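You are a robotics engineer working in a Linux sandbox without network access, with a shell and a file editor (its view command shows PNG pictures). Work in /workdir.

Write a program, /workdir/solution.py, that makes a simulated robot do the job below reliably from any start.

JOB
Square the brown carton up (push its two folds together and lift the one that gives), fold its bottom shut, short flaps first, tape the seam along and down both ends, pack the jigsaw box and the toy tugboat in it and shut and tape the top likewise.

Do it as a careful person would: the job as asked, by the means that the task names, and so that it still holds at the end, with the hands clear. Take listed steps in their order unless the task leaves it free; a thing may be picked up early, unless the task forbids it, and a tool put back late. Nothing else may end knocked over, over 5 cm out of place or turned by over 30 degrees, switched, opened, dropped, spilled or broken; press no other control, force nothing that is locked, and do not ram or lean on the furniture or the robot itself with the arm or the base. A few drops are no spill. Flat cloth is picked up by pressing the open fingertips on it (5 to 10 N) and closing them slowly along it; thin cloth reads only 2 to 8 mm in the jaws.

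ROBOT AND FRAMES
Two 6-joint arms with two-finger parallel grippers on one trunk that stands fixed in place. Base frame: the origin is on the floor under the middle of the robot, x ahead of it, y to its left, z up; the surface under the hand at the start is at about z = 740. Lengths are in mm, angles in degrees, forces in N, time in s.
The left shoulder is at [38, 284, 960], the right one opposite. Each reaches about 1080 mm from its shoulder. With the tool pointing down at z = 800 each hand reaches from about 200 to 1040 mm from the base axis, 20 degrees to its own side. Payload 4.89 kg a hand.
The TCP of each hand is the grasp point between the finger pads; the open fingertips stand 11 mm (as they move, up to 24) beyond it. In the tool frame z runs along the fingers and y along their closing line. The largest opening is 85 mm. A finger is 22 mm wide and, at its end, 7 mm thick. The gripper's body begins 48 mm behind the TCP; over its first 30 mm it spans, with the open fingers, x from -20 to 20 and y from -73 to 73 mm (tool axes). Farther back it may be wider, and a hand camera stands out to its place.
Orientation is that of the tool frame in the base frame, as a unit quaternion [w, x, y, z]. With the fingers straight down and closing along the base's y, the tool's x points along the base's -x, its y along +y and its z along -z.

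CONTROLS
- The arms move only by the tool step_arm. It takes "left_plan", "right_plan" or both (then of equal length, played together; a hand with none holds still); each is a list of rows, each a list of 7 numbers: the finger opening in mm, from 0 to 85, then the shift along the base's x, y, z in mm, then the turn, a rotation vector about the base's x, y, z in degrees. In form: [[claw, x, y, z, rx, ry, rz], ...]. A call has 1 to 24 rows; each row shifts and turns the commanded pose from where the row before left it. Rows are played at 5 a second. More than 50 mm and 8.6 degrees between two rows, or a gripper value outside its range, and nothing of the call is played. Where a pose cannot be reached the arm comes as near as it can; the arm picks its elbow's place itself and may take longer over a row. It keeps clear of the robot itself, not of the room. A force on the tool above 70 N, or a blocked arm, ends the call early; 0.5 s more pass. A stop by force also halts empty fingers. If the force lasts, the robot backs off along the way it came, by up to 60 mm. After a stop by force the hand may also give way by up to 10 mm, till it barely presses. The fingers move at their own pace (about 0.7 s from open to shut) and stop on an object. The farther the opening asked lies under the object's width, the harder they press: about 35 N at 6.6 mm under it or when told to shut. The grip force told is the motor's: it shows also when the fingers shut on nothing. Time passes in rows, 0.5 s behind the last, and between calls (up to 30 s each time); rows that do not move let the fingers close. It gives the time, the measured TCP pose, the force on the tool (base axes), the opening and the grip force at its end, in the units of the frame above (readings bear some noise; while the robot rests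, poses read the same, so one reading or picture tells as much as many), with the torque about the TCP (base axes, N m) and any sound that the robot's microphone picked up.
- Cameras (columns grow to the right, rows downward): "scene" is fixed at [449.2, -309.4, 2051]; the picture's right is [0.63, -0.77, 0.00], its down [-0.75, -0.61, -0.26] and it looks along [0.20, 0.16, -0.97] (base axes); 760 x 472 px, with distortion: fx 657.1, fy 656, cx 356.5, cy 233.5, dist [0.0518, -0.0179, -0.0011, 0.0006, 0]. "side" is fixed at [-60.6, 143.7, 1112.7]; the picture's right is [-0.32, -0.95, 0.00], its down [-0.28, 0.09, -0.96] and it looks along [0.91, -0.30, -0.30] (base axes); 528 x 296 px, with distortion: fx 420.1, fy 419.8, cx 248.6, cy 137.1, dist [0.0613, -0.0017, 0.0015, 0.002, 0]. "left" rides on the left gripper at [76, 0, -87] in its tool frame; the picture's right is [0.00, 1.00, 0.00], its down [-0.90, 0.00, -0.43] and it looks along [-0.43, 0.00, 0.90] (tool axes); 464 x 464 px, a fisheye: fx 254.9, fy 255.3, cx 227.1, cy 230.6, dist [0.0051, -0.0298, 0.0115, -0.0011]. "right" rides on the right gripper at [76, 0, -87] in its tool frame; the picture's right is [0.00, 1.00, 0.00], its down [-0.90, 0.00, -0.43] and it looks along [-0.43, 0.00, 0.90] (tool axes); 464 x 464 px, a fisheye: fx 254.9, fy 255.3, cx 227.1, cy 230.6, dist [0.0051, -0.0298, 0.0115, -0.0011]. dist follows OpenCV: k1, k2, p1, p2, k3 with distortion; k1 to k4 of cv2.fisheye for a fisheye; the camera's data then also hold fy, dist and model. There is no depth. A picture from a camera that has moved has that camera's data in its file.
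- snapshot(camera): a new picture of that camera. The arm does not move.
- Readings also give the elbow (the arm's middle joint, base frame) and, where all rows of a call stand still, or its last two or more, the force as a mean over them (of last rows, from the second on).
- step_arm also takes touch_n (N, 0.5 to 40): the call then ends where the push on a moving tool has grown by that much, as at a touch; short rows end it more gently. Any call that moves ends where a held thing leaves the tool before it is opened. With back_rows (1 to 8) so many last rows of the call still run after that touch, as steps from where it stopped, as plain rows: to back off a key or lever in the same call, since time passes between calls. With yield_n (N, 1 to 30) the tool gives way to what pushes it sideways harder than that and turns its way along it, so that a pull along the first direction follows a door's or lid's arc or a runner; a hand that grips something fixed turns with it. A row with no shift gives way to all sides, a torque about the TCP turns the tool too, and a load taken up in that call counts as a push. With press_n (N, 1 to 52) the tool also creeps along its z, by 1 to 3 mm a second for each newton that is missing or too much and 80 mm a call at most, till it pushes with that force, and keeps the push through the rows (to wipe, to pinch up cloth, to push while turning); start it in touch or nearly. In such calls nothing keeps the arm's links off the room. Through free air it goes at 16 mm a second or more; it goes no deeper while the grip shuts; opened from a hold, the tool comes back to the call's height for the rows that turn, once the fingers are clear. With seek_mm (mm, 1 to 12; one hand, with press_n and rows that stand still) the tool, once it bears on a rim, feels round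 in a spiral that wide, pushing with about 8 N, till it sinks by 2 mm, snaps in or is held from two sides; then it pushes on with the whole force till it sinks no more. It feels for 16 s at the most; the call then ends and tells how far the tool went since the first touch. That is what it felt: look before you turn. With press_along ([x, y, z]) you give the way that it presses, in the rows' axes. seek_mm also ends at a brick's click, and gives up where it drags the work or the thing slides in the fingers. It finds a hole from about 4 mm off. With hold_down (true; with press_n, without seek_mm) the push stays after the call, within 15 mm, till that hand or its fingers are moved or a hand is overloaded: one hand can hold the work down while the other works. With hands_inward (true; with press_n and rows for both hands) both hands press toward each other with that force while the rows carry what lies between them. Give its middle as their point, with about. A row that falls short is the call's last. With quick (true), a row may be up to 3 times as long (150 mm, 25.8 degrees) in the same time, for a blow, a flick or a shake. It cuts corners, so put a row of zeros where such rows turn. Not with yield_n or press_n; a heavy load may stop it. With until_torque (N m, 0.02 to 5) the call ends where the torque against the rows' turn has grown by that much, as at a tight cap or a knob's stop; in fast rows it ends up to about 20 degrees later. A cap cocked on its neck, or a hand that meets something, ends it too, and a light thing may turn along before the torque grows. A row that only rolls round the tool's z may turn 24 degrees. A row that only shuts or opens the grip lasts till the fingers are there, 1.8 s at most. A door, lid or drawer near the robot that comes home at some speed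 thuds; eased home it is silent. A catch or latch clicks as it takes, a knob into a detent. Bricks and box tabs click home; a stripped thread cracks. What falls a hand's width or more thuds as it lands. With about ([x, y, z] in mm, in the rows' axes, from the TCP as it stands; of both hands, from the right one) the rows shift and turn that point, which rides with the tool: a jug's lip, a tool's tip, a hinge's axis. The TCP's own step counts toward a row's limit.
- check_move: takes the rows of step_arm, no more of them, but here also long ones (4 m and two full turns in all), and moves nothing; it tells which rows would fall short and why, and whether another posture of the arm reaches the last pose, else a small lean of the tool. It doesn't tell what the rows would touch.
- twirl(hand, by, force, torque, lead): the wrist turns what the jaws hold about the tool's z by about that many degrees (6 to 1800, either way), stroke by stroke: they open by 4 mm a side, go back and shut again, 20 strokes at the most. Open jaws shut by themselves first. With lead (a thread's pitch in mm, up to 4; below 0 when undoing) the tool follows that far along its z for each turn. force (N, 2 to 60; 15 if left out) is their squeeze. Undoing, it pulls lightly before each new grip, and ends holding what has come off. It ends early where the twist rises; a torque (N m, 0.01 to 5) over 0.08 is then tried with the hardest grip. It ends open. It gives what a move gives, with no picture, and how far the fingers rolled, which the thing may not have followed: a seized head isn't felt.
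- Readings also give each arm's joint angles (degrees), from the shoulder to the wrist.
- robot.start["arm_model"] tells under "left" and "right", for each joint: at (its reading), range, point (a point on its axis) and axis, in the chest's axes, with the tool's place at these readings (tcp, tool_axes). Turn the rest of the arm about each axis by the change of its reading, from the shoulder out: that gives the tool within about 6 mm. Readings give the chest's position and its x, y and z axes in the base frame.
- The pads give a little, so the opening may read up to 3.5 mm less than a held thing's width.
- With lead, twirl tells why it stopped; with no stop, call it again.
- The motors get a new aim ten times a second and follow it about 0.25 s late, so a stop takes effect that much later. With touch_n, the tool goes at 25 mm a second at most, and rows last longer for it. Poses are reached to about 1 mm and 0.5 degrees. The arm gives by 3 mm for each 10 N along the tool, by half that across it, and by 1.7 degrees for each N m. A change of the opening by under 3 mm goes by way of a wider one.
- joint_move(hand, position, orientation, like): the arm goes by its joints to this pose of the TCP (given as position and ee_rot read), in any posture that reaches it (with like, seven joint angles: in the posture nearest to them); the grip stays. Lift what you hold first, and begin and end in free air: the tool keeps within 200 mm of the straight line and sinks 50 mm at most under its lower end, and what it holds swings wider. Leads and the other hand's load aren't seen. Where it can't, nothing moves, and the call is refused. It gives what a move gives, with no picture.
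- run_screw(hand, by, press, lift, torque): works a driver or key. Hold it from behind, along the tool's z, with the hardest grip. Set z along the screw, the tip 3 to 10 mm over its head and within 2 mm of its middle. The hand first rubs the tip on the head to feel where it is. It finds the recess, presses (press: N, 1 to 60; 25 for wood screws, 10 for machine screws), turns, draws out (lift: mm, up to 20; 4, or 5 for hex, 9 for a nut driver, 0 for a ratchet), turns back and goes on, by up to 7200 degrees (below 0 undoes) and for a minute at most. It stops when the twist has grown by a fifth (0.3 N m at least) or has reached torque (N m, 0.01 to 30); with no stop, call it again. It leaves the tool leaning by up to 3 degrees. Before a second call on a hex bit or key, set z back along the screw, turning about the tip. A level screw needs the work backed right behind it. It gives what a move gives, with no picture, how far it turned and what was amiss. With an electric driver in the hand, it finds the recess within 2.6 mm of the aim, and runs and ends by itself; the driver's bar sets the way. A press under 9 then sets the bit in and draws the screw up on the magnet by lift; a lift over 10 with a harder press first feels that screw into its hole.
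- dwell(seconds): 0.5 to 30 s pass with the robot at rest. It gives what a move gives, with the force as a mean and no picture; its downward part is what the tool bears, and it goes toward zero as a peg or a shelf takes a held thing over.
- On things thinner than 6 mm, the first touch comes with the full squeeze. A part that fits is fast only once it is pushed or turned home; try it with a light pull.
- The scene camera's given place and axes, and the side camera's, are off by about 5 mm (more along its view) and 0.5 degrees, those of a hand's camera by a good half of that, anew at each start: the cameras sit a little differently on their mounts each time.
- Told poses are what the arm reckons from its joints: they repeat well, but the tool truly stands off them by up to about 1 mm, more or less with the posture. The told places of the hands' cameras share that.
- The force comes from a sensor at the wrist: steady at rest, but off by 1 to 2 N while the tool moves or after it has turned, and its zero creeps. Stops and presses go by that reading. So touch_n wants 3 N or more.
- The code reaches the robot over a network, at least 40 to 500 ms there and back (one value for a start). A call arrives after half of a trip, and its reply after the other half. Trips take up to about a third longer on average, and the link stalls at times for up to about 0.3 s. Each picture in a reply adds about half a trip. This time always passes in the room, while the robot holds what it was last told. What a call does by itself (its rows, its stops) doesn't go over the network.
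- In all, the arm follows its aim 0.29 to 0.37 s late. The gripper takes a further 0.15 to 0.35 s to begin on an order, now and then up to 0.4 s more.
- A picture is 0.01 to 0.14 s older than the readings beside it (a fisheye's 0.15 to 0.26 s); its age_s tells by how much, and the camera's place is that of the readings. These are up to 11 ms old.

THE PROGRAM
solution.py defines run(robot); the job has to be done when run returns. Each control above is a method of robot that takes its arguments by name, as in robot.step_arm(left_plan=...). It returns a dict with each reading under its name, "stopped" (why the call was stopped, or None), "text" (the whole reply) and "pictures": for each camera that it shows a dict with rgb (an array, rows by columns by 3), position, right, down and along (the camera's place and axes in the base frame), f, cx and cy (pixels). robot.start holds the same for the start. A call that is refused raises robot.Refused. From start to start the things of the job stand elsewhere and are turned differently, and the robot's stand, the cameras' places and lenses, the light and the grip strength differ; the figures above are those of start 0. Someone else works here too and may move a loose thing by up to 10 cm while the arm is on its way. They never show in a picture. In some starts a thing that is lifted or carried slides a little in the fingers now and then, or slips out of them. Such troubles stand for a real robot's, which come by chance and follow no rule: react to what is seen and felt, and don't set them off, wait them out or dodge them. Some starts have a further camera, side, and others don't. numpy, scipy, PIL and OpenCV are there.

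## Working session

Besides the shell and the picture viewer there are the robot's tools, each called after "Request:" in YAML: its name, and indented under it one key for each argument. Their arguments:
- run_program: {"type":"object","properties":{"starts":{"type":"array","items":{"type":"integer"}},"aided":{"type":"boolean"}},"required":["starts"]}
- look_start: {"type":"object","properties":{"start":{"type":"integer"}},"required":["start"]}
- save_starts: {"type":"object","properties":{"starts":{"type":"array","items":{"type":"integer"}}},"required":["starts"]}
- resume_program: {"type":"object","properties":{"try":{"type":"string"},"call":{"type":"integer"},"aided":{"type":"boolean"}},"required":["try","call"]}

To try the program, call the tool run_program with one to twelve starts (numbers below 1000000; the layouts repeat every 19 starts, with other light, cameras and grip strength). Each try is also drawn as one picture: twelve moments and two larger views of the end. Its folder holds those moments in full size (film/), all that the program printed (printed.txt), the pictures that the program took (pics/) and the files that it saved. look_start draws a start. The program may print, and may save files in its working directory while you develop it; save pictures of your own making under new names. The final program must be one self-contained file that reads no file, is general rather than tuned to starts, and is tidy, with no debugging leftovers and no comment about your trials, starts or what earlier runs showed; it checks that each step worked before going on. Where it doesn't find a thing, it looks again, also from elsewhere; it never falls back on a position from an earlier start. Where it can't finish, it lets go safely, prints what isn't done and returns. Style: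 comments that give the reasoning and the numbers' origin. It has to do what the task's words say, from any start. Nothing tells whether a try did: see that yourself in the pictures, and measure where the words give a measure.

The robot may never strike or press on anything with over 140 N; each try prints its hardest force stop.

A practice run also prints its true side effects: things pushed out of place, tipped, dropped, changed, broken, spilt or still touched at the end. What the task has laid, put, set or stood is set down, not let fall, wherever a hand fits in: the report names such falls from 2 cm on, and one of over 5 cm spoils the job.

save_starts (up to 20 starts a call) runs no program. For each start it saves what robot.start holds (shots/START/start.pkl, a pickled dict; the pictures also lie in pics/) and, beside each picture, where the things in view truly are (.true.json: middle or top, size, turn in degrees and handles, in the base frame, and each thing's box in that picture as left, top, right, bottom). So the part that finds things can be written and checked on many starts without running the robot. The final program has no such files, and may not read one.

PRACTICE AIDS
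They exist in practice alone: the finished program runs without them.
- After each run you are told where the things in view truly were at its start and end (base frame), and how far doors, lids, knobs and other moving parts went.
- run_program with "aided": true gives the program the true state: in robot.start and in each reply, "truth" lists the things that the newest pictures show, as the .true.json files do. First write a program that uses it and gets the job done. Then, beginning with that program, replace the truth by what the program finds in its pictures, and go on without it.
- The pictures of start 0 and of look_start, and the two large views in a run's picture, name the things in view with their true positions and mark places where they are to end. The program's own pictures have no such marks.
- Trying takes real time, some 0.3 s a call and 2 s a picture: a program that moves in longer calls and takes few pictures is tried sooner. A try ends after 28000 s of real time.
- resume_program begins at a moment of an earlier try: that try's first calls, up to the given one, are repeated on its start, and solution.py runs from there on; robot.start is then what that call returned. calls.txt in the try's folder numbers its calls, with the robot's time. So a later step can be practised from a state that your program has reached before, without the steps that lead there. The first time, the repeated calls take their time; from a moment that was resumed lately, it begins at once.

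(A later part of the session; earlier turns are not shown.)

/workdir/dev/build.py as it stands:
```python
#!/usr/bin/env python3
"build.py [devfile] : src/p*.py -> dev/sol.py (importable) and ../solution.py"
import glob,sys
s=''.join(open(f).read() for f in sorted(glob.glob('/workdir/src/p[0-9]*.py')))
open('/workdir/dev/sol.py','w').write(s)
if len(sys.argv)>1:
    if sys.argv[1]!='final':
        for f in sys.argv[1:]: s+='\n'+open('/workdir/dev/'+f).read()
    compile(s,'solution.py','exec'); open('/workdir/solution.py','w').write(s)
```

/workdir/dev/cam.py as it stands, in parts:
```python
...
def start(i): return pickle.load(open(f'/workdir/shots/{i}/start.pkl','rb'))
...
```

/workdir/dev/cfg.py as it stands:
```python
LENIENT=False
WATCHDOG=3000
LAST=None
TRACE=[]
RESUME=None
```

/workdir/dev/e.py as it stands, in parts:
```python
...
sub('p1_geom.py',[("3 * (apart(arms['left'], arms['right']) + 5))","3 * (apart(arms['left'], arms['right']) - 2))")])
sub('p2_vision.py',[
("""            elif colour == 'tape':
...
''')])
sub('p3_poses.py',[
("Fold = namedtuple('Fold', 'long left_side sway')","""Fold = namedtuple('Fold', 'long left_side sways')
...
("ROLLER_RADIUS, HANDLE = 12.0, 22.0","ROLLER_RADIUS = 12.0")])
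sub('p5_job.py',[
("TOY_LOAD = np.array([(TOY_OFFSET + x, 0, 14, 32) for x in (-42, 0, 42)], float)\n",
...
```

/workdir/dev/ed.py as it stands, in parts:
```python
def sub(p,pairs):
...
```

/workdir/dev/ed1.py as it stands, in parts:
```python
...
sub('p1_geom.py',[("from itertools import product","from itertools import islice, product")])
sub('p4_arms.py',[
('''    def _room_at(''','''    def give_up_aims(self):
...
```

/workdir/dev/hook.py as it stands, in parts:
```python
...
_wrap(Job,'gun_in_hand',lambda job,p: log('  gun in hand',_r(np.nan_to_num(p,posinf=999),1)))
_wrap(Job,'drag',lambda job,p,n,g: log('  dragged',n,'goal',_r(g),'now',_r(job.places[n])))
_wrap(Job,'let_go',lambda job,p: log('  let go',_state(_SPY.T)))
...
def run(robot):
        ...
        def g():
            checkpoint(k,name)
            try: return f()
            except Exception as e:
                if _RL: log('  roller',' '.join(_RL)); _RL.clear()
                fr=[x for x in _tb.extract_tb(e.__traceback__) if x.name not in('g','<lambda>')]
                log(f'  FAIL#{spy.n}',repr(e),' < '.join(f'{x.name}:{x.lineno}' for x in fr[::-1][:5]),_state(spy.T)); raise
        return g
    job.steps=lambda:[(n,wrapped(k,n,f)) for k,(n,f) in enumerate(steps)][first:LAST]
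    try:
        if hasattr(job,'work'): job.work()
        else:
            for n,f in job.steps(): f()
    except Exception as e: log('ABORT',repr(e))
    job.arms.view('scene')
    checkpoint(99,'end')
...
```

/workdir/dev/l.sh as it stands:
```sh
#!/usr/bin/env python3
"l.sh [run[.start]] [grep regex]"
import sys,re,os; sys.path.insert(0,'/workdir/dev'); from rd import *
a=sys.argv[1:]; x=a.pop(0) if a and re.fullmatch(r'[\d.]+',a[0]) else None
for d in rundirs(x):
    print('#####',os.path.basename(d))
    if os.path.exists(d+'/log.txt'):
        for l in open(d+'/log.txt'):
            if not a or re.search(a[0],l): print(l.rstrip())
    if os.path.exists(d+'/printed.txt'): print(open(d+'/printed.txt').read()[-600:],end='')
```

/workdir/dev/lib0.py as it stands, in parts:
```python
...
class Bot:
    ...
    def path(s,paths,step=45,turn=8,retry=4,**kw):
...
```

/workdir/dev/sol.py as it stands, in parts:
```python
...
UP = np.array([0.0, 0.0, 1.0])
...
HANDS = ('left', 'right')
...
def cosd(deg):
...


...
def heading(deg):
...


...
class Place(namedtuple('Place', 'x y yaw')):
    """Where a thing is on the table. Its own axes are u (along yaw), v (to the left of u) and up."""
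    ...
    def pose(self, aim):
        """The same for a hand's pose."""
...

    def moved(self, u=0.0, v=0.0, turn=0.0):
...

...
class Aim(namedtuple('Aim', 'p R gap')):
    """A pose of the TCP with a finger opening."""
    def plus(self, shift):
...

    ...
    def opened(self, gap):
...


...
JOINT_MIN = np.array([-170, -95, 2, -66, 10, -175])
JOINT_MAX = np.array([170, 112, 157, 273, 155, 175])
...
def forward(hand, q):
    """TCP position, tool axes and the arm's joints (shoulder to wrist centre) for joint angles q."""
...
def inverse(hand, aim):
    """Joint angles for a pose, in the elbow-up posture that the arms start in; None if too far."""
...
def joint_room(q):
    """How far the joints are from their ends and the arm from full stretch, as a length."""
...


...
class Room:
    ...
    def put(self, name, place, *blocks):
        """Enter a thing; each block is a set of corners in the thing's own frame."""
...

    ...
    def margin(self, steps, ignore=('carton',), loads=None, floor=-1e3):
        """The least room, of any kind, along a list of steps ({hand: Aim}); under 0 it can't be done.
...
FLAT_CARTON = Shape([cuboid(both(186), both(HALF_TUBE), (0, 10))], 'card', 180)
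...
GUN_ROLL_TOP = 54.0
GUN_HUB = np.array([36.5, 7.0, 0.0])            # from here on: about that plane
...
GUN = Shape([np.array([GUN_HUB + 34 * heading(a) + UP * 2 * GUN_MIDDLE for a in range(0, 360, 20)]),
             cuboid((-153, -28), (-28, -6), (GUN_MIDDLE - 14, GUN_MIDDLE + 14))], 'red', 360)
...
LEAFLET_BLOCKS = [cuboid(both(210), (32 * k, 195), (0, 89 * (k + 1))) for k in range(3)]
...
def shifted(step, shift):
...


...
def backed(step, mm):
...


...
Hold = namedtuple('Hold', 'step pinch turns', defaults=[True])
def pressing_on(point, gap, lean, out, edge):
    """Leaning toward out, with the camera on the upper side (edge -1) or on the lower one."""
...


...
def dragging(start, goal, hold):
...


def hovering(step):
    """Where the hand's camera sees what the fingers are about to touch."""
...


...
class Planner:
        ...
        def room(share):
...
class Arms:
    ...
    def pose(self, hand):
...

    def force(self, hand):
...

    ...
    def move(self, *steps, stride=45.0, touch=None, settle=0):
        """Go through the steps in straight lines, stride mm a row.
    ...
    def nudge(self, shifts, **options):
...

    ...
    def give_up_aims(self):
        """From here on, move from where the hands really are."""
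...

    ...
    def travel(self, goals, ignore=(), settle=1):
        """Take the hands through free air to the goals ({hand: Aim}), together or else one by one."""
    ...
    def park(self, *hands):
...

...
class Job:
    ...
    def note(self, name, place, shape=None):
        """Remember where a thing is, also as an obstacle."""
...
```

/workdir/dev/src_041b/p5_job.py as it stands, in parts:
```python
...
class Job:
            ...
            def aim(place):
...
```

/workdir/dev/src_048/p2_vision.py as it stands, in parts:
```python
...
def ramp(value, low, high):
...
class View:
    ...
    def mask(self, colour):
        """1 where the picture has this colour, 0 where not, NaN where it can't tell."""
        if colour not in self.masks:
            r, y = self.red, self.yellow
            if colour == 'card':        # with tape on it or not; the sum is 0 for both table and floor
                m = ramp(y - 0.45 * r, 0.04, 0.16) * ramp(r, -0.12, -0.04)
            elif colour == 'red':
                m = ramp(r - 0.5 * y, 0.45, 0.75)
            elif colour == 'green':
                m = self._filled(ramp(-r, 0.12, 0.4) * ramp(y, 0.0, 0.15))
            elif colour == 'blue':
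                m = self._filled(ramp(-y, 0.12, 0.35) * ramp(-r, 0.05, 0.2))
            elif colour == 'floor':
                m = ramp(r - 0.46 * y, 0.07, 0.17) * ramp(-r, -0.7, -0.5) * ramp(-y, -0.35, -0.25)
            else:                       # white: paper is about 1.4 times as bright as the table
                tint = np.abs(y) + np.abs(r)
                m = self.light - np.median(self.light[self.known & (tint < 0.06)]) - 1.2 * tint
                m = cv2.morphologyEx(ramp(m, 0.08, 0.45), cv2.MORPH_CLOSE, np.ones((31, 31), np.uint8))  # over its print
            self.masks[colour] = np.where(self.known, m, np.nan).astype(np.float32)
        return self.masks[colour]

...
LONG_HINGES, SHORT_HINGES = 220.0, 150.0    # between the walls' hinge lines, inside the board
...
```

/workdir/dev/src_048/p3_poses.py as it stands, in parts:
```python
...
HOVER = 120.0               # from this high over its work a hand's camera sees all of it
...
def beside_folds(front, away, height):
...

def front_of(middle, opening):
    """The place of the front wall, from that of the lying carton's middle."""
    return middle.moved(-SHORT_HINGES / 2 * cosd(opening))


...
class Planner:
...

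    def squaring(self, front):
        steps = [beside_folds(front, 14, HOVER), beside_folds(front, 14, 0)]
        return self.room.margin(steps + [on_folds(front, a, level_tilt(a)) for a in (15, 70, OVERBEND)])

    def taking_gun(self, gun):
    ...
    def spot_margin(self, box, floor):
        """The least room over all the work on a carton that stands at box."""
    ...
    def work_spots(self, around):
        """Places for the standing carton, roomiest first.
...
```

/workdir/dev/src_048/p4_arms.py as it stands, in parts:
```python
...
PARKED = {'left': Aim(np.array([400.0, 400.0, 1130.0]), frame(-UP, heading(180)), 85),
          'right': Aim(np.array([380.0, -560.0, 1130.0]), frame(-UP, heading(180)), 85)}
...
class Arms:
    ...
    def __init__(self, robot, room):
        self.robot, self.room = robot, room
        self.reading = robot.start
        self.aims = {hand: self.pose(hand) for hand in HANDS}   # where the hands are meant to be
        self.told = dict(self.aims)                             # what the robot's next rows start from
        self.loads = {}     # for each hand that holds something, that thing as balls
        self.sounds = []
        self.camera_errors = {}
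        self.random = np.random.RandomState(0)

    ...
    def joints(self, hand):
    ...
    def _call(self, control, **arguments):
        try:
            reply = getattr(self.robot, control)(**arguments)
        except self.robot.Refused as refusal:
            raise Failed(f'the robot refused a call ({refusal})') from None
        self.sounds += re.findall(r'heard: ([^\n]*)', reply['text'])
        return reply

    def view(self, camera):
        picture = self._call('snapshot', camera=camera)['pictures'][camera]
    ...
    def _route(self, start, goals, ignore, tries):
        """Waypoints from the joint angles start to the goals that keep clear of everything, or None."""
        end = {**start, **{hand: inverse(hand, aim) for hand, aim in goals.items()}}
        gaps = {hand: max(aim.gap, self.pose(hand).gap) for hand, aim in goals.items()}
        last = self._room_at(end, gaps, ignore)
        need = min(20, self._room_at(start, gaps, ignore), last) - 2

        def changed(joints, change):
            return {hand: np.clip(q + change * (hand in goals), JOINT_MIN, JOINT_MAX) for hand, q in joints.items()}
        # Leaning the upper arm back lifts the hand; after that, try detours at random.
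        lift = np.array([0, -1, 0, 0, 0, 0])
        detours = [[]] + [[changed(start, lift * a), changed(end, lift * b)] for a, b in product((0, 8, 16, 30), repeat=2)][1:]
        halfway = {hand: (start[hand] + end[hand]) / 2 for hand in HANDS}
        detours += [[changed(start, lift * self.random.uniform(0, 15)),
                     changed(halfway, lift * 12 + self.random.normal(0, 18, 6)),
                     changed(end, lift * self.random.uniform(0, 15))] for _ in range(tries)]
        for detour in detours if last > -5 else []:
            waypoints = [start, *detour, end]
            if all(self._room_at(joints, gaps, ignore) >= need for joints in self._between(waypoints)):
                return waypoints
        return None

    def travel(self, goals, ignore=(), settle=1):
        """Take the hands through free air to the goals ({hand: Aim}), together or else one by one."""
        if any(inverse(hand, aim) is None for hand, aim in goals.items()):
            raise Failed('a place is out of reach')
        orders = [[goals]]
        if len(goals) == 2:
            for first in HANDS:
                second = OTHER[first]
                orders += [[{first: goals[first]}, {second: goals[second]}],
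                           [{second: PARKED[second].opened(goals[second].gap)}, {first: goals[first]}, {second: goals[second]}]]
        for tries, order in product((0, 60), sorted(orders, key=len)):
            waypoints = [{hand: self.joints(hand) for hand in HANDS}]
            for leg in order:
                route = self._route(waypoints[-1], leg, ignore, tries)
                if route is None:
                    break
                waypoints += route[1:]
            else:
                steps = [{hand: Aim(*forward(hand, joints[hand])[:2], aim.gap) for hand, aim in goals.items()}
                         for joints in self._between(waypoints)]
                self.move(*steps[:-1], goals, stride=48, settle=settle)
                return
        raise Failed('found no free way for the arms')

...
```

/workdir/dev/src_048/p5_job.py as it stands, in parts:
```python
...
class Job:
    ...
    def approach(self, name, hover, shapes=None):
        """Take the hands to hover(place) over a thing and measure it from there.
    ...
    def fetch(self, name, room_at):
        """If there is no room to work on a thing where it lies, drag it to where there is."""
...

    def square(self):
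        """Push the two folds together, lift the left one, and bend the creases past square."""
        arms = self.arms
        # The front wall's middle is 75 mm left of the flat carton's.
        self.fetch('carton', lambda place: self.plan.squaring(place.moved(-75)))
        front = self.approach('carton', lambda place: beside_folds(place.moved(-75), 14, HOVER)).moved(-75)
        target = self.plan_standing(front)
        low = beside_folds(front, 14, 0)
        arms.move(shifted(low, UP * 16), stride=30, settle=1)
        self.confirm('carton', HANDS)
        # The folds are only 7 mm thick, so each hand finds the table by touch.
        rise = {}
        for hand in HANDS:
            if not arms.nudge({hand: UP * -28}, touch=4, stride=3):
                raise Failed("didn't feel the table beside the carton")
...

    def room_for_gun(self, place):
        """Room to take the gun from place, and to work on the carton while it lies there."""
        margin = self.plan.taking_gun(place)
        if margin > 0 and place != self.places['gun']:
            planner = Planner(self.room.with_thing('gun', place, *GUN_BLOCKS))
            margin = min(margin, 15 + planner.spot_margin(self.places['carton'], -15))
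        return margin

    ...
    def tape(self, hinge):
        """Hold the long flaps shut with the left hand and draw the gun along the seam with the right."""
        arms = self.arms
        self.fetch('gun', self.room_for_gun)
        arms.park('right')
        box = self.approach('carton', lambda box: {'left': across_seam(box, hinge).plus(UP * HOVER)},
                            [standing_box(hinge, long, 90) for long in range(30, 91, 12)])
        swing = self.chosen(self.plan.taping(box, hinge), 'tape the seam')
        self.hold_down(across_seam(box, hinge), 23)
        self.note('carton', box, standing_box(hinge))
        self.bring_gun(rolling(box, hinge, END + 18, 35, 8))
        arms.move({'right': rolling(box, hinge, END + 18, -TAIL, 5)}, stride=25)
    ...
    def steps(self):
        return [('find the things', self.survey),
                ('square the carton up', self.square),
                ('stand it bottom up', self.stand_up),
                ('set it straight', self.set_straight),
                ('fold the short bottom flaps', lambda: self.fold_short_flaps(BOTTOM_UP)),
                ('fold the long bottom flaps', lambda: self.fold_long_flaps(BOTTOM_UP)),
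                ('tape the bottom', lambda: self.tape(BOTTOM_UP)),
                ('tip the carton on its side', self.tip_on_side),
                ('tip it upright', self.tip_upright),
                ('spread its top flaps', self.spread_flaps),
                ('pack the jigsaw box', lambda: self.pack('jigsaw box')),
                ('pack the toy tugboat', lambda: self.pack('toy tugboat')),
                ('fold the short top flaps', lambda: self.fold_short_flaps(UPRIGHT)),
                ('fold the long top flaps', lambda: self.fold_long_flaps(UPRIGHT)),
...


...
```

```bash
cd /workdir/dev; cat > ed20.py <<'E'
from ed import sub
sub('p2_vision.py',[("""            elif colour == 'red':
                m = ramp(r - 0.5 * y, 0.45, 0.75)""","""            elif colour == 'red':       # tape gives 0 and the floor 0.22; the gun 1, but 0.5 under glare
                m = ramp(r - 0.5 * y, 0.35, 0.58)""")])
sub('p4_arms.py',[("        self.sounds = []\n",""),
("""            reply = getattr(self.robot, control)(**arguments)
""","""            return getattr(self.robot, control)(**arguments)
"""),
("""        self.sounds += re.findall(r'heard: ([^\\n]*)', reply['text'])
        return reply
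""",""),
(("        # Leaning the upper arm back lifts the hand","        for detour in detours if last"),
"""
        def raised(joints, mm):
            higher = {hand: inverse(hand, Aim(*forward(hand, joints[hand])[:2], 0).plus(UP * mm)) for hand in goals}
            return {**joints, **{hand: q for hand, q in higher.items() if q is not None and joint_room(q) > 0}}

        # Leaning the upper arm back lifts a hand that is far out; one that is near has to go straight up.
        # After that, try detours at random.
        lift = np.array([0, -1, 0, 0, 0, 0])
        detours = [[changed(start, lift * a), changed(end, lift * b)] if a + b else []
                   for a, b in product((0, 8, 16, 30), repeat=2)]
        detours += [[raised(start, a), raised(end, b)] for a, b in product((80, 160, 260), (0, 80, 160))]
        halfway = {hand: (start[hand] + end[hand]) / 2 for hand in HANDS}
        detours += [[raised(start, self.random.uniform(0, 200)),
                     changed(halfway, lift * 12 + self.random.normal(0, 18, 6)),
                     raised(end, self.random.uniform(0, 200))] for _ in range(tries)]
"""),
("""        for tries, order in product((0, 60), sorted(orders, key=len)):
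""","""        else:
            orders += [[{hand: PARKED[hand].opened(aim.gap)}, goals] for hand, aim in goals.items()]
        for tries, order in product((0, 60), sorted(orders, key=len)):
""")])
sub('p5_job.py',[
("""    def square(self):
        \"\"\"Push the two folds together, lift the left one, and bend the creases past square.\"\"\"
        arms = self.arms
        # The front wall's middle is 75 mm left of the flat carton's.
        self.fetch('carton', lambda place: self.plan.squaring(place.moved(-75)))
        front = self.approach('carton', lambda place: beside_folds(place.moved(-75), 14, HOVER)).moved(-75)
""","""    def arrange(self):
        \"\"\"If the gun lies out of reach, fetch it now: later the standing carton is in the arm's way.\"\"\"
        self.fetch('carton', self.plan.squaring)
        if self.plan.taking_gun(self.places['gun']) < 0:
            spot = self.work_spots()[0][1]
            self.fetch('gun', lambda place: self.room_for_gun(place, spot))

    def square(self):
        \"\"\"Push the two folds together, lift the left one, and bend the creases past square.\"\"\"
        arms = self.arms
        self.fetch('carton', self.plan.squaring)
        front = front_of(self.approach('carton', lambda place: beside_folds(front_of(place), 14, HOVER)))
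"""),
("""    def room_for_gun(self, place):
        \"\"\"Room to take the gun from place, and to work on the carton while it lies there.\"\"\"""",
"""    def room_for_gun(self, place, box):
        \"\"\"Room to take the gun from place, and to work on the carton at box while it lies there.\"\"\""""),
("planner.spot_margin(self.places['carton'], -15))","planner.spot_margin(box, -15))"),
("self.fetch('gun', self.room_for_gun)","self.fetch('gun', lambda place: self.room_for_gun(place, self.places['carton']))"),
("""                ('square the carton up', self.square),
""","""                ('bring them within reach', self.arrange),
                ('square the carton up', self.square),
""")])
sub('p3_poses.py',[("""def front_of(middle, opening):
    \"\"\"The place of the front wall, from that of the lying carton's middle.\"\"\"
    return middle.moved(-SHORT_HINGES / 2 * cosd(opening))""","""def front_of(flat):
    \"\"\"The place of the front wall, from that of the flat carton's middle.\"\"\"
    return flat.moved(-SHORT_HINGES / 2)"""),
("""    def squaring(self, front):
""","""    def squaring(self, flat):
        front = front_of(flat)
""")])
E
grep -n 'front_of\|squaring(' ../src/*; cat ed.py; python3 ed20.py; ./build.py; sed -n '/def _route/,/return None/p' ../src/p4_arms.py; cat mock.py; cat mk.py
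```

```text
../src/p3_poses.py:90:def front_of(middle, opening):
../src/p3_poses.py:310:    def squaring(self, front):
../src/p5_job.py:324:        self.fetch('carton', lambda place: self.plan.squaring(place.moved(-75)))
def sub(p,pairs):
    p='/workdir/src/'+p; s=open(p).read()
    for a,b in pairs:
        if isinstance(a,tuple): i=s.index(a[0]); j=s.index(a[1],i+1); s=s[:i]+b+s[j:]
        else:
            assert a in s,a
            s=s.replace(a,b)
    open(p,'w').write(s)
    def _route(self, start, goals, ignore, tries):
        """Waypoints from the joint angles start to the goals that keep clear of everything, or None."""
        end = {**start, **{hand: inverse(hand, aim) for hand, aim in goals.items()}}
        gaps = {hand: max(aim.gap, self.pose(hand).gap) for hand, aim in goals.items()}
        last = self._room_at(end, gaps, ignore)
        need = min(20, self._room_at(start, gaps, ignore), last) - 2

        def changed(joints, change):
            return {hand: np.clip(q + change * (hand in goals), JOINT_MIN, JOINT_MAX) for hand, q in joints.items()}

        def raised(joints, mm):
            higher = {hand: inverse(hand, Aim(*forward(hand, joints[hand])[:2], 0).plus(UP * mm)) for hand in goals}
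            return {**joints, **{hand: q for hand, q in higher.items() if q is not None and joint_room(q) > 0}}

        # Leaning the upper arm back lifts a hand that is far out; one that is near has to go straight up.
        # After that, try detours at random.
        lift = np.array([0, -1, 0, 0, 0, 0])
        detours = [[changed(start, lift * a), changed(end, lift * b)] if a + b else []
                   for a, b in product((0, 8, 16, 30), repeat=2)]
        detours += [[raised(start, a), raised(end, b)] for a, b in product((80, 160, 260), (0, 80, 160))]
        halfway = {hand: (start[hand] + end[hand]) / 2 for hand in HANDS}
        detours += [[raised(start, self.random.uniform(0, 200)),
                     changed(halfway, lift * 12 + self.random.normal(0, 18, 6)),
                     raised(end, self.random.uniform(0, 200))] for _ in range(tries)]
        for detour in detours if last > -5 else []:
            waypoints = [start, *detour, end]
            if all(self._room_at(joints, gaps, ignore) >= need for joints in self._between(waypoints)):
                return waypoints
        return None
"mock.py layouts [f=prob]: kinematic dry run with stubbed senses; optional random failures to exercise let_go"
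from lay import *
import sol,sys,traceback
from scipy.spatial.transform import Rotation as Ro
class Rob:
    class Refused(Exception): pass
    def __init__(s,i): s.start=dict(cam.start(i)); s.r=dict(s.start); s.r['text']=''; s.r['stopped']=None; s.rows=0; s.job=None; s.worst=(1e3,'')
    def dwell(s,seconds): s.rows+=seconds*5; return dict(s.r)
    def step_arm(s,touch_n=None,**pl):
        n=len(next(iter(pl.values()))); s.rows+=n+3
        for k in range(n):
            for key,rows in pl.items():
                h=key[:-5]; g,*d=rows[k]; assert norm(np.array(d[:3]))<=50 and norm(np.array(d[3:]))<=8.6 and 0<=g<=85,(rows[k])
                w,x,y,z=s.r[h+'_ee_rot']; R=Ro.from_rotvec(d[3:],degrees=True)*Ro.from_quat([x,y,z,w]); x,y,z,w=R.as_quat(); p=np.array(s.r[h+'_position'])+d[:3]
                q=inverse(h,Aim(p,R.as_matrix(),g))
                if q is None or joint_room(q)<-6 or abs(q[5]-s.r[h+'_joint angles'][6])>60: print('    !! joints',h,np.round(p),q if q is None else np.round(q),where()); q=q if q is not None else np.delete(s.r[h+'_joint angles'],2)
                s.r[h+'_ee_rot']=[w,x,y,z]; s.r[h+'_position']=p; s.r[h+'_finger_gap']=g if g>0 else s.width; s.r[h+'_joint angles']=np.insert(q,2,0)
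            A={h:balls(h,np.delete(s.r[h+'_joint angles'],2),s.r[h+'_finger_gap']) for h in HANDS}
            m=min(apart(A['left'],A['right'])+5,*[s.job.room.clearance(A[h][:FIRST_FINGER],('carton','gun',*TOY_GRIPS),True) for h in HANDS])
            if m<s.worst[0]: s.worst=(round(m),where())
        return dict(s.r)
    width=22
def where(): return '<'.join(f.name for f in traceback.extract_stack()[::-1] if f.filename.endswith('sol.py') and f.name not in('_call','move','nudge','attempt','work','<lambda>'))
FP=0; rs=np.random.RandomState(1)
mv=Arms.move
def move(s,*steps,touch=None,**k):
    f=sys._getframe(1); f=f.f_back if f.f_code.co_name=='nudge' else f; c=f.f_code.co_name
    if rs.rand()<FP and 'let_go' not in where(): raise Failed('random '+where())
    if touch and c in('set_down','square','drag','put_back','let_go') and touch<6:
        share={'square':.57 if len(steps[0])==1 and abs(list(steps[0].values())[0].p[2]-s.aims[list(steps[0])[0]].p[2])>10 else .5,'let_go':.3}.get(c,.5)
        mv(s,{h:a._replace(p=s.aims[h].p+share*(a.p-s.aims[h].p)) for h,a in steps[0].items()},**k); return True
    return mv(s,*steps,**k)
Arms.move=move
def force(s,h):
    c=sys._getframe(1).f_code.co_name; l=sys._getframe(1).f_locals
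    return UP*l['force'] if c=='hold_down' else l['across']*(11 if h=='left' else -11) if c=='tip' else np.zeros(3)
Arms.force=force
def press(s,*stops,**k): s.go(*stops); return True
Roller.press=press
def check(s,name,hands,shapes=None):
    s.measured.add(name)
    if shapes and len(shapes)>1:
        cur=np.vstack(s.shapes[name].parts); s.note(name,s.places[name],min(shapes,key=lambda x:np.abs(np.vstack(x.parts)-cur).sum()))
    return True
Job.confirm=lambda *a:None
Job.check=check
def pinch(s,name,*hands): s.arms.robot.width=np.mean(GRIP_WIDTHS[name]); s.arms.set_gap(0,*hands)
Job.pinch=pinch; Job.expect_held=lambda *a:None; Job.gun_in_hand=lambda s:np.zeros(3); Job.in_carton=lambda s,n,h:n not in s.room.blocks
class V:
    def sample(s,c,p): return np.ones(p.shape[:2])
    def difference(s,a,b): return np.ones(len(a))
Arms.view=lambda s,c:V()
sol.fold_span_=fold_span
for a in sys.argv[1:]:
    if a.startswith('f='): FP=float(a[2:]); sol.TRIES=8; continue
    i=int(a); r,d=room_of(i); rb=Rob(i); job=rb.job=Job(rb); job.room.blocks=r.blocks; job.room.edges=r.edges; t0=time.time()
    job.note('carton',d['brown carton'],FLAT_CARTON); job.note('gun',d['red tape gun'],GUN); job.note('jigsaw box',d['jigsaw box'],JIGSAW); job.note('toy tugboat',d['toy tugboat'],TUGBOAT)
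    job.survey=lambda:(job.arms.nudge({h:UP*max(0,1070-job.arms.aims[h].p[2]) for h in HANDS}),job.arms.park(*HANDS))
    print('layout',i,end=': ',flush=True); job.work(); print('   sim %.0f s, cpu %.0f s'%(rb.rows/5,time.time()-t0),rb.worst,flush=True)
#!/usr/bin/env python3
"mk.py [last=N] [run step] : dev build of solution.py; with run+step resumes from that checkpoint"
import sys,glob,base64,pickle,os
sys.path.insert(0,'/workdir/dev'); from rd import *
a=sys.argv[1:]; last=None; wd=2400
for x in list(a):
    if x.startswith('last='): last=int(x[5:]); a.remove(x)
    if x.startswith('wd='): wd=int(x[3:]); a.remove(x)
res=None; trace=[]; soft='soft' in a
if soft: a.remove('soft')
for x in list(a):
    if x.startswith('trace='): trace=x[6:].split(','); a.remove(x)
if a:
    run=rundirs(a[0])[0]; b=open(f'{run}/ck{a[1]}.pkl','rb').read(); res=base64.b64encode(b).decode(); print('resume',os.path.basename(run),'call',pickle.loads(b)['n'])
open('/workdir/dev/cfg.py','w').write(f'LENIENT={soft}\nWATCHDOG={wd}\nLAST={last}\nTRACE={trace}\nRESUME={res!r}\n')
os.system('/workdir/dev/build.py cfg.py hook.py')
```

```bash
cd /workdir/dev; cat > ed21.py <<'E'
from ed import sub
sub('p4_arms.py',[
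(("        def changed(joints, change):","        for detour in detours if last"),
"""        def changed(joints, change):
            return {hand: np.clip(q + change * (hand in goals), JOINT_MIN, JOINT_MAX) for hand, q in joints.items()}

        def leaned(joints, degrees):
            return changed(joints, np.array([0, -degrees, 0, 0, 0, 0]))

        def raised(joints, mm):
            higher = {hand: inverse(hand, Aim(*forward(hand, joints[hand])[:2], 0).plus(UP * mm)) for hand in goals}
            reached = {hand: q for hand, q in higher.items() if q is not None and joint_room(q) > 0}
            return {**leaned(joints, mm / 12), **reached}

        # Leaning the upper arm back lifts a hand that is far out; one that is near has to go straight up.
        # After that, try detours at random.
        detours = [[leaned(start, a), leaned(end, b)] if a + b else [] for a, b in product((0, 8, 16, 30), repeat=2)]
        detours += [[raised(start, a), raised(end, b)] for a, b in product((80, 160, 260), (0, 80, 160))]
        halfway = leaned({hand: (start[hand] + end[hand]) / 2 for hand in HANDS}, 12)
        detours += [[raised(start, self.random.uniform(0, 200)), changed(halfway, self.random.normal(0, 18, 6)),
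                     raised(end, self.random.uniform(0, 200))] for _ in range(tries)]
""")])
E
python3 ed21.py; ./build.py; grep -n "JIGSAW\|TOY_GRIPS\|TUGBOAT" tv.py cam.py | head; cat >> mock.py <<'E'
E
sed -i 's/^Job.confirm=lambda/_d=Job.drag\ndef _drag(s,n,g):\n    a=s.places[n]; _d(s,n,g); print("\\n   drag",n,np.round(a),np.round(s.places[n]),np.round(g),end="")\nJob.drag=_drag\nJob.confirm=lambda/' mock.py; (timeout 200 python3 mock.py 16 5 > o1.txt 2>&1 &  timeout 200 python3 mock.py 10 8 > o2.txt 2>&1; wait); cat o1.txt o2.txt
```

```text
tv.py:3:JIGSAW,TUGBOAT=TOYS['jigsaw box'][0],TOYS['toy tugboat'][0]; TOY_GRIPS=TOYS
tv.py:17:    for n,sh in(('brown carton',FLAT_CARTON),('jigsaw box',JIGSAW),('toy tugboat',TUGBOAT),('red tape gun',GUN),('leaflet',LEAFLET)):
layout 16: 
   drag carton [751.  37.  -6.] [729.  19. -46.] [729.  19. -46.]
   drag gun [1104.   79.  112.] [1078.   62.   94.] [1019.   23.   52.]
   drag gun [1078.   62.   94.] [1043.   47.   70.] [1020.   38.   54.]
   drag gun [1043.   47.   70.] [999.  42.  60.] [999.  42.  60.]
   drag gun [999.  42.  60.] [1062.   64.  112.] [1104.   79.  112.]
   drag gun [1062.   64.  112.] [1104.   79.  112.] [1104.   79.  112.]The carton is packed and taped.
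   sim 1178 s, cpu 41 s (0, 'drag<return_gun')
layout 5: 
   drag carton [619. -20. -64.] [646. -30. -64.] [646. -30. -64.]The carton is packed and taped.
   sim 1038 s, cpu 23 s (8, 'tape')
layout 10: 
   drag gun [1174. -300.   44.] [1118. -298.   34.] [1118. -298.   34.]
   drag gun [1118. -298.   34.] [1174. -300.   44.] [1174. -300.   44.]The carton is packed and taped.
   sim 1154 s, cpu 22 s (8, 'tape')
layout 8: 
   drag carton [ 821. -250.  -98.] [ 787. -205.  -98.] [ 787. -205.  -98.]
   drag jigsaw box [991.  71. -72.] [845.   3. -72.] [845.   3. -72.]The carton is packed and taped.
   sim 1104 s, cpu 25 s (8, 'tape')
```

```bash
cd /workdir/dev; sed -i 's/for k,(n,f) in enumerate(steps)\]\[first:LAST\]/for k,(n,f) in enumerate(steps) if first<=k<(LAST or 99) or k==len(steps)-2]/' hook.py; sed -i "s/_wrap(Job,'drag',lambda job,p,n,g: log('  dragged',n,'goal',_r(g),'now',_r(job.places\[n\])))/_wrap(Job,'drag',lambda job,p,n,g: log('  dragged',n,'goal',_r(g),'now',_r(job.places[n])))\n_wrap(Planner,'drag',lambda s,r,n,a,g: log('  plan drag',n,_r(a),'->',_r(r[0]),list(r[1].step),r[1].pinch,_r(100*list(r[1].step.values())[0].R[:,2])))/" hook.py; ./mk.py last=2 wd=1500 48.54 1
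```

```text
resume 048_start54 call 34
```

Request:
resume_program:
  try: "048_start54"
  call: 34
  aided: true

```text
start 54: the program ran to its end; ended at 542 s after 193 calls; force stops 0; side effects: none; picture: runs/049_start54/film.png
truly, at the start (base frame, mm): brown carton middle [676.0, 45.0, 742.0], turned -6.0 degrees; jigsaw box middle [417.0, 43.0, 760.0], turned -28.0 degrees; brown carton inside top [671.0, -5.0, 818.0], turned -6.0 degrees; toy tugboat middle [356.0, -67.0, 763.0], turned -118.0 degrees; brown carton left top flap middle [651.0, 138.0, 748.0], turned to 0.0 degrees (shut 90.0, open 0.0); brown carton front top flap middle [686.0, 138.0, 742.0], turned to 0.0 degrees (shut 90.0, open 0.0); brown carton left wall middle [641.0, 48.0, 748.0], turned to 2.0 degrees (shut 90.0, open 0.0); leaflet middle [766.0, 416.0, 873.0], turned -3.0 degrees; brown carton back bottom flap middle [815.0, -65.0, 751.0], turned to 0.0 degrees (shut 90.0, open 0.0); brown carton front bottom flap middle [666.0, -49.0, 742.0], turned to 0.0 degrees (shut 90.0, open 0.0); brown carton right bottom flap middle [850.0, -65.0, 744.0], turned to -0.0 degrees (shut 90.0, open 0.0); brown carton left bottom flap middle [631.0, -41.0, 748.0], turned to 0.0 degrees (shut 90.0, open 0.0); brown carton back top flap middle [835.0, 122.0, 751.0], turned to 0.0 degrees (shut 90.0, open 0.0); brown carton back wall middle [825.0, 28.0, 751.0], turned to 178.0 degrees (shut 90.0, open 0.0); brown carton right top flap middle [870.0, 114.0, 744.0], turned to -0.0 degrees (shut 90.0, open 0.0); brown carton right wall middle [860.0, 25.0, 744.0], turned to 2.0 degrees (shut 90.0, open 0.0)
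truly, at the end (base frame, mm): jigsaw box middle [417.0, 43.0, 760.0], turned -28.0 degrees; brown carton inside top [648.0, 45.0, 818.0], turned -50.0 degrees; toy tugboat middle [356.0, -67.0, 763.0], turned -118.0 degrees; red tape gun middle [1095.0, 68.0, 769.0], turned 102.0 degrees; brown carton back top flap middle [854.0, 22.0, 751.0], turned to 0.4 degrees (shut 90.0, open 0.0); brown carton right top flap middle [874.0, -7.0, 744.0], turned to -0.0 degrees (shut 90.0, open 0.0); brown carton front top flap middle [758.0, 137.0, 742.0], turned to -0.0 degrees (shut 90.0, open 0.0); brown carton back wall middle [783.0, -38.0, 751.0], turned to 178.0 degrees (shut 90.0, open 0.0); brown carton left top flap middle [732.0, 162.0, 748.0], turned to 0.4 degrees (shut 90.0, open 0.0); brown carton right wall middle [805.0, -65.0, 744.0], turned to 2.0 degrees (shut 90.0, open 0.0); trophy column middle [1314.0, 1.0, 780.0], turned 135.0 degrees; brown carton left wall middle [664.0, 104.0, 748.0], turned to 2.0 degrees (shut 90.0, open 0.0); leaflet middle [766.0, 416.0, 873.0], turned -3.0 degrees; marble slab middle [1350.0, 114.0, 753.0], turned 2.0 degrees; brown carton right bottom flap middle [736.0, -123.0, 744.0], turned to -0.1 degrees (shut 90.0, open 0.0); brown carton back bottom flap middle [711.0, -98.0, 751.0], turned to 0.5 degrees (shut 90.0, open 0.0)
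truly, parts that move: brown carton left top flap turns from 90 (shut) to 0 (open) degrees: 0 at the start, 0 to 0.4 on the way, 0.4 at the end; brown carton front top flap turns from 90 (shut) to 0 (open) degrees: 0 at the start, 0 to 0.1 on the way, -0 at the end; brown carton left wall turns from 90 (shut) to 0 (open) degrees: 2 at the start, 2 to 2 on the way, 2 at the end; brown carton back bottom flap turns from 90 (shut) to 0 (open) degrees: 0 at the start, 0 to 0.5 on the way, 0.5 at the end; brown carton front bottom flap turns from 90 (shut) to 0 (open) degrees: 0 at the start, 0 to 0.1 on the way, 0.1 at the end; brown carton right bottom flap turns from 90 (shut) to 0 (open) degrees: -0 at the start, -0.1 to -0 on the way, -0.1 at the end; brown carton left bottom flap turns from 90 (shut) to 0 (open) degrees: 0 at the start, 0 to 0 on the way, 0 at the end; brown carton back top flap turns from 90 (shut) to 0 (open) degrees: 0 at the start, 0 to 0.5 on the way, 0.4 at the end
Trouble while trying to bring them within reach: the gun doesn't come within reach.
The carton is packed and taped.
```

```bash
cd /workdir/dev; ./l.sh | cut -c1-200
```

```text
##### 049_start54
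== 1 bring them within reach call 34 t=122 real=164 C[676,45,742] y-6 t0 W=2
  plan drag carton [751,37,-7] -> [729,19,-47] ['left', 'right'] False [-22,13,-97]
  check#39 carton True m0.93 s0.69 [752,36,-6] err[1.4,-0.8,-0.5] C[676,45,742] y-6 t0 W=2
  confirm#43 0.98/0.27
  check#50 carton True m0.95 s0.66 [735,16,-40] err[1.2,-3.4,-0.3] C[676,68,742] y-40 t0 W=2
  dragged carton goal [729,19,-47] now [735,16,-40]
  plan drag carton [735,16,-40] -> [735,16,-50] ['left', 'right'] False [-22,13,-97]
  check#53 carton True m0.92 s0.66 [735,17,-40] err[1.2,-3.2,-0.3] C[676,68,742] y-40 t0 W=2
  confirm#57 1.00/0.24
  check#64 carton True m0.93 s0.64 [735,17,-50] err[1.2,-2.7,0.0] C[686,77,742] y-50 t0 W=2
  dragged carton goal [735,16,-50] now [735,17,-50]
  check#69 gun True m0.86 s1.00 [1099,81,111] err[-4.1,1.8,1.3]
  plan drag gun [1099,81,111] -> [1052,37,75] ['left'] False [-24,-66,-71]
  check#71 gun True m0.85 s1.00 [1096,80,112] err[-6.6,1.0,2.1]
  confirm#74 0.74/0.98
  check#79 gun True m0.85 s1.00 [1073,51,94] err[-8.9,5.8,3.3]
  dragged gun goal [1020,7,51] now [1073,51,94]
  plan drag gun [1073,51,94] -> [1015,26,54] ['left'] False [0,-71,-71]
  check#81 gun True m0.98 s1.00 [1073,48,95] err[-8.6,2.6,3.8]
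  confirm#84 0.87/0.97
  check#89 gun False m0.33 s1.00 [1015,26,54] err[-67.2,-15.6,-37.7]
  find#98 gun [1077,42,95]
  dragged gun goal [1015,26,54] now [1077,42,95]
  check#103 gun True m0.97 s1.00 [1079,42,93] err[-2.9,0.1,1.0]
  plan drag gun [1079,42,93] -> [1020,19,53] ['left'] False [0,-71,-71]
  check#106 gun True m0.97 s1.00 [1077,41,94] err[-5.5,-0.6,2.3]
  confirm#109 0.93/0.99
  check#114 gun True m0.86 s1.00 [1062,36,86] err[-8.2,5.6,2.9]
  dragged gun goal [1020,19,53] now [1062,36,86]
  plan drag gun [1062,36,86] -> [1040,17,46] ['left'] False [12,-70,-71]
  check#116 gun True m0.94 s1.00 [1062,34,86] err[-8.2,3.8,3.1]
  confirm#119 0.93/0.85
  check#124 gun True m0.86 s1.00 [1065,24,78] err[-8.0,3.8,4.0]
  dragged gun goal [1040,17,46] now [1065,24,78]
  plan drag gun [1065,24,78] -> [1022,13,58] ['left'] False [0,-71,-71]
  check#126 gun True m0.97 s1.00 [1065,23,78] err[-8.3,2.5,4.2]
  confirm#129 0.94/0.99
  check#134 gun True m0.89 s1.00 [1064,23,79] err[-8.4,3.3,3.6]
  dragged gun goal [1022,13,58] now [1064,23,79]
  plan drag gun [1064,23,79] -> [1020,12,59] ['left'] False [0,-71,-71]
  check#136 gun True m0.96 s1.00 [1064,22,79] err[-8.0,2.2,3.7]
  confirm#139 0.94/0.97
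  check#144 gun True m0.90 s1.00 [1063,22,79] err[-8.9,3.2,4.2]
  dragged gun goal [1020,12,59] now [1063,22,79]
  plan drag gun [1063,22,79] -> [1020,10,59] ['left'] False [0,-71,-71]
  check#146 gun True m0.97 s1.00 [1063,22,79] err[-8.6,2.7,4.2]
  confirm#149 0.93/0.97
  check#154 gun True m0.89 s1.00 [1062,21,79] err[-8.9,1.9,4.4]
  dragged gun goal [1020,10,59] now [1062,21,79]
  FAIL#154 Failed("the gun doesn't come within reach") fetch:1636 < arrange:1645 C[686,77,742] y-50 t0 W=2
  let go C[686,77,742] y-50 t0 W=2
== 1 bring them within reach call 160 t=405 real=587 C[686,77,742] y-50 t0 W=2
  check#164 carton True m0.92 s0.94 [735,18,-50] err[0.8,-1.9,-0.1] C[686,77,742] y-50 t0 W=2
  plan drag gun [1062,21,79] -> [1019,9,59] ['left'] False [0,-71,-71]
  check#167 gun True m0.96 s1.00 [1062,20,80] err[-9.0,1.4,4.6]
  confirm#170 0.95/0.99
  check#175 gun True m0.89 s1.00 [1060,20,80] err[-9.6,3.0,4.3]
  dragged gun goal [1019,9,59] now [1060,20,80]
  plan drag gun [1060,20,80] -> [1018,7,60] ['left'] False [0,-71,-71]
  check#177 gun True m0.96 s1.00 [1061,19,80] err[-9.3,1.8,4.3]
  confirm#180 0.92/0.97
  check#185 gun True m0.89 s1.00 [1059,20,81] err[-9.9,3.6,3.9]
  dragged gun goal [1018,7,60] now [1059,20,81]
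  plan drag gun [1059,20,81] -> [1016,6,61] ['left'] False [-12,-70,-71]
  check#187 gun True m0.92 s1.00 [1060,18,81] err[-9.4,2.1,3.9]
  confirm#190 0.83/1.00
  check#195 gun True m0.86 s1.00 [1055,14,83] err[-8.6,5.7,4.0]
  dragged gun goal [1016,6,61] now [1055,14,83]
  plan drag gun [1055,14,83] -> [1011,-21,63] ['left'] False [-24,-66,-71]
  check#198 gun True m0.86 s1.00 [1058,11,82] err[-5.9,3.2,2.8]
  confirm#201 0.69/0.96
  check#206 gun True m0.85 s1.00 [1020,-23,66] err[-3.0,0.3,0.9]
  dragged gun goal [1011,-21,63] now [1020,-23,66]
== 16 put the tape gun back call 206 t=508 real=740 C[686,77,742] y-50 t0 W=2
  plan drag gun [1020,-23,66] -> [1096,80,112] ['left'] False [-24,-66,-71]
  check#208 gun True m0.87 s1.00 [1019,-20,67] err[-4.5,2.5,1.9]
  confirm#211 0.74/1.00
  check#216 gun True m0.88 s1.00 [1078,62,102] err[-8.5,-0.2,4.2]
  dragged gun goal [1096,80,112] now [1078,62,102]
  plan drag gun [1078,62,102] -> [1096,80,112] ['left'] False [-35,-61,-71]
  check#218 gun True m0.88 s1.00 [1079,64,102] err[-8.4,1.7,3.8]
  confirm#221 0.69/0.90
  check#226 gun True m0.85 s1.00 [1086,71,105] err[-8.6,2.7,3.2]
  dragged gun goal [1096,80,112] now [1086,71,105]
== 99 end call 227 t=542 real=782 C[686,77,742] y-50 t0 W=2
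Trouble while trying to bring them within reach: the gun doesn't come within reach.
The carton is packed and taped.
```

```bash
cd /workdir/dev; cat > x2.py <<'E'
def _r(v,n=0): return str(np.round(np.asarray(v,float),n).tolist()).replace(' ','')
def run(robot):
    job=Job(robot); arms=job.arms
    job.note('gun',Place(1103,79,110),GUN); job.room.put('leaflet',Place(763,350,-3),*LEAFLET_BLOCKS); job.note('carton',Place(751,37,-6),FLAT_CARTON)
    def truth():
        G={o['name']:o for o in robot.snapshot(camera='left').get('truth',[])}['red tape gun']; return Place(*G['centre'][:2],G['yaw']),G['tilt']
    arms.park('right')
    gun=Place(1103,79,110)
    for deep,ahead,head,goal in ((3,22,3,(1070,50,92)),(8,14,3,(1030,20,62)),(8,14,3,(1070,50,92)),(8,22,3,(1030,20,62)),(8,8,3,(1080,60,100)),(12,14,3,(1030,20,62))):
        out=heading(180+head-gun.yaw)
        hold=Hold({'left':pressing_on(GUN_HUB+UP*GUN_ROLL_TOP+out*ahead,76,45,out,-1)},False)
        goal=Place(*goal); path=dragging(gun,goal,hold); m=job.room.margin([hovering(path[0]),path[0],path[4]],ignore=('gun','leaflet'))
        print('---',deep,ahead,_r(gun),'->',_r(goal),'margin',round(m))
        try:
            arms.travel(hovering(path[0])); arms.move(backed(shifted(path[0],UP*15),50),shifted(path[0],UP*15),settle=2); z=arms.force('left'); aim=path[0]['left']
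            hit=arms.move({'left':aim.plus(UP*-12)},touch=4,stride=4); dz=arms.aims['left'].p[2]-aim.p[2]; print(' touch',hit,round(dz,1),_r(arms.force('left')-z,1))
            for st in path:
                arms.move({'left':st['left'].plus(UP*(dz-deep))},stride=8,settle=2); print('  F',_r(arms.force('left')-z,1),'Tq',_r(arms.reading['left_wrist_torque'],2),'gap',arms.pose('left').gap)
            print('  pressed',truth())
            clear=shifted(path[-1],UP*15); arms.move(clear,stride=10); arms.move(backed(clear,50),hovering(path[-1]),settle=1)
        except Failed as e: print(e); arms.give_up_aims(); arms.nudge({'left':UP*60})
        gun,t=truth(); job.note('gun',gun); print('  now',_r(gun),t)
E
./build.py x2.py
```

```text
(no output)
```

Request:
resume_program:
  try: "048_start54"
  call: 34
  aided: true

```text
start 54: the program ran to its end; ended at 247 s after 70 calls; force stops 0; side effects: none; picture: runs/050_start54/film.png
truly, at the start (base frame, mm): brown carton middle [676.0, 45.0, 742.0], turned -6.0 degrees; jigsaw box middle [417.0, 43.0, 760.0], turned -28.0 degrees; brown carton inside top [671.0, -5.0, 818.0], turned -6.0 degrees; toy tugboat middle [356.0, -67.0, 763.0], turned -118.0 degrees; brown carton left top flap middle [651.0, 138.0, 748.0], turned to 0.0 degrees (shut 90.0, open 0.0); brown carton front top flap middle [686.0, 138.0, 742.0], turned to 0.0 degrees (shut 90.0, open 0.0); brown carton left wall middle [641.0, 48.0, 748.0], turned to 2.0 degrees (shut 90.0, open 0.0); leaflet middle [766.0, 416.0, 873.0], turned -3.0 degrees; brown carton back bottom flap middle [815.0, -65.0, 751.0], turned to 0.0 degrees (shut 90.0, open 0.0); brown carton front bottom flap middle [666.0, -49.0, 742.0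], turned to 0.0 degrees (shut 90.0, open 0.0); brown carton right bottom flap middle [850.0, -65.0, 744.0], turned to -0.0 degrees (shut 90.0, open 0.0); brown carton left bottom flap middle [631.0, -41.0, 748.0], turned to 0.0 degrees (shut 90.0, open 0.0); brown carton back top flap middle [835.0, 122.0, 751.0], turned to 0.0 degrees (shut 90.0, open 0.0); brown carton back wall middle [825.0, 28.0, 751.0], turned to 178.0 degrees (shut 90.0, open 0.0); brown carton right top flap middle [870.0, 114.0, 744.0], turned to -0.0 degrees (shut 90.0, open 0.0); brown carton right wall middle [860.0, 25.0, 744.0], turned to 2.0 degrees (shut 90.0, open 0.0)
truly, at the end (base frame, mm): jigsaw box middle [417.0, 43.0, 760.0], turned -28.0 degrees; brown carton inside top [671.0, -5.0, 818.0], turned -6.0 degrees; toy tugboat middle [356.0, -67.0, 763.0], turned -118.0 degrees; red tape gun middle [1058.0, 40.0, 769.0], turned 82.0 degrees; brown carton right top flap middle [870.0, 114.0, 744.0], turned to -0.0 degrees (shut 90.0, open 0.0); brown carton right wall middle [860.0, 25.0, 744.0], turned to 2.0 degrees (shut 90.0, open 0.0); brown carton back top flap middle [835.0, 122.0, 751.0], turned to 0.0 degrees (shut 90.0, open 0.0); brown carton back wall middle [825.0, 28.0, 751.0], turned to 178.0 degrees (shut 90.0, open 0.0); brown carton right bottom flap middle [850.0, -65.0, 744.0], turned to -0.0 degrees (shut 90.0, open 0.0); brown carton back bottom flap middle [815.0, -65.0, 751.0], turned to 0.0 degrees (shut 90.0, open 0.0); trophy column middle [1314.0, 1.0, 780.0], turned 135.0 degrees; marble slab middle [1350.0, 114.0, 753.0], turned 2.0 degrees; trophy column middle [1393.0, -19.0, 780.0], turned 135.0 degrees; brown carton front top flap middle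 [686.0, 138.0, 742.0], turned to 0.0 degrees (shut 90.0, open 0.0); brown carton left top flap middle [651.0, 138.0, 748.0], turned to 0.0 degrees (shut 90.0, open 0.0); brown carton front bottom flap middle [666.0, -49.0, 742.0], turned to 0.0 degrees (shut 90.0, open 0.0)
truly, parts that move: brown carton left top flap turns from 90 (shut) to 0 (open) degrees: 0 at the start, 0 to 0 on the way, 0 at the end; brown carton front top flap turns from 90 (shut) to 0 (open) degrees: 0 at the start, 0 to 0 on the way, 0 at the end; brown carton left wall turns from 90 (shut) to 0 (open) degrees: 2 at the start, 2 to 2 on the way, 2 at the end; brown carton back bottom flap turns from 90 (shut) to 0 (open) degrees: 0 at the start, 0 to 0 on the way, 0 at the end; brown carton front bottom flap turns from 90 (shut) to 0 (open) degrees: 0 at the start, 0 to 0 on the way, 0 at the end; brown carton right bottom flap turns from 90 (shut) to 0 (open) degrees: -0 at the start, -0 to -0 on the way, -0 at the end; brown carton left bottom flap turns from 90 (shut) to 0 (open) degrees: 0 at the start, 0 to 0 on the way, 0 at the end; brown carton back top flap turns from 90 (shut) to 0 (open) degrees: 0 at the start, 0 to 0 on the way, 0 at the end
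--- 3 22 [1103.0,79.0,110.0] -> [1070.0,50.0,92.0] margin -1000
 touch True -0.2 [1.6,-2.5,-0.8]
  F [1.6,-2.9,3.6] Tq [0.12,-0.03,0.16] gap 76.4
  F [3.5,-1.0,2.9] Tq [0.1,-0.01,-0.04] gap 76.4
  F [4.4,-1.6,2.9] Tq [0.17,-0.08,-0.04] gap 76.8
an arm was stopped: it would not go all the way
  now [1097.0,72.0,109.0] 0
--- 8 14 [1097.0,72.0,109.0] -> [1030.0,20.0,62.0] margin -1000
 touch True 0.2 [0.2,-0.5,2.0]
  F [-0.3,1.0,9.4] Tq [0.03,0.23,-0.05] gap 84.0
an arm was stopped: it would not go all the way
  now [1085.0,67.0,101.0] 0
--- 8 14 [1085.0,67.0,101.0] -> [1070.0,50.0,92.0] margin -2
 touch True -0.0 [-0.2,0.9,0.0]
  F [-2.2,1.3,10.7] Tq [0.21,0.09,0.0] gap 77.6
  F [-0.7,3.0,8.7] Tq [-0.01,-0.11,0.12] gap 77.2
  F [0.9,4.0,9.9] Tq [0.05,-0.14,0.06] gap 77.2
  F [2.1,1.8,10.3] Tq [-0.05,-0.06,0.04] gap 77.2
  F [0.6,2.0,11.0] Tq [0.06,0.01,0.14] gap 77.2
  pressed (Place(x=1074.0, y=53.0, yaw=94.0), 0)
  now [1074.0,53.0,94.0] 0
--- 8 22 [1074.0,53.0,94.0] -> [1030.0,20.0,62.0] margin -1000
 touch True -0.2 [1.8,0.0,1.4]
  F [-1.9,-0.3,11.6] Tq [0.01,0.03,0.02] gap 77.2
  F [0.0,1.2,13.3] Tq [-0.01,0.04,0.1] gap 77.2
an arm was stopped: it would not go all the way
  now [1069.0,46.0,87.0] 0
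--- 8 8 [1069.0,46.0,87.0] -> [1080.0,60.0,100.0] margin -1000
 touch True -0.2 [-0.6,-0.4,1.3]
  F [-5.6,-0.1,10.4] Tq [0.06,0.0,0.04] gap 77.6
  F [-1.4,-1.8,10.2] Tq [-0.02,-0.01,-0.2] gap 77.2
  F [-0.6,-1.6,11.1] Tq [-0.09,-0.01,-0.25] gap 77.2
an arm was stopped: it would not go all the way
  now [1072.0,50.0,90.0] 0
--- 12 14 [1072.0,50.0,90.0] -> [1030.0,20.0,62.0] margin -1000
 touch True -0.3 [0.5,0.3,1.2]
  F [-0.7,-1.5,17.4] Tq [0.16,0.04,0.02] gap 77.6
  F [3.2,2.9,18.3] Tq [0.2,0.03,0.16] gap 78.0
an arm was stopped: it would not go all the way
  now [1058.0,40.0,82.0] 0
```

```bash
cd /workdir; diff -rq src dev/src_048
```

```text
Files src/p2_vision.py and dev/src_048/p2_vision.py differ
Files src/p3_poses.py and dev/src_048/p3_poses.py differ
Files src/p4_arms.py and dev/src_048/p4_arms.py differ
Files src/p5_job.py and dev/src_048/p5_job.py differ
```

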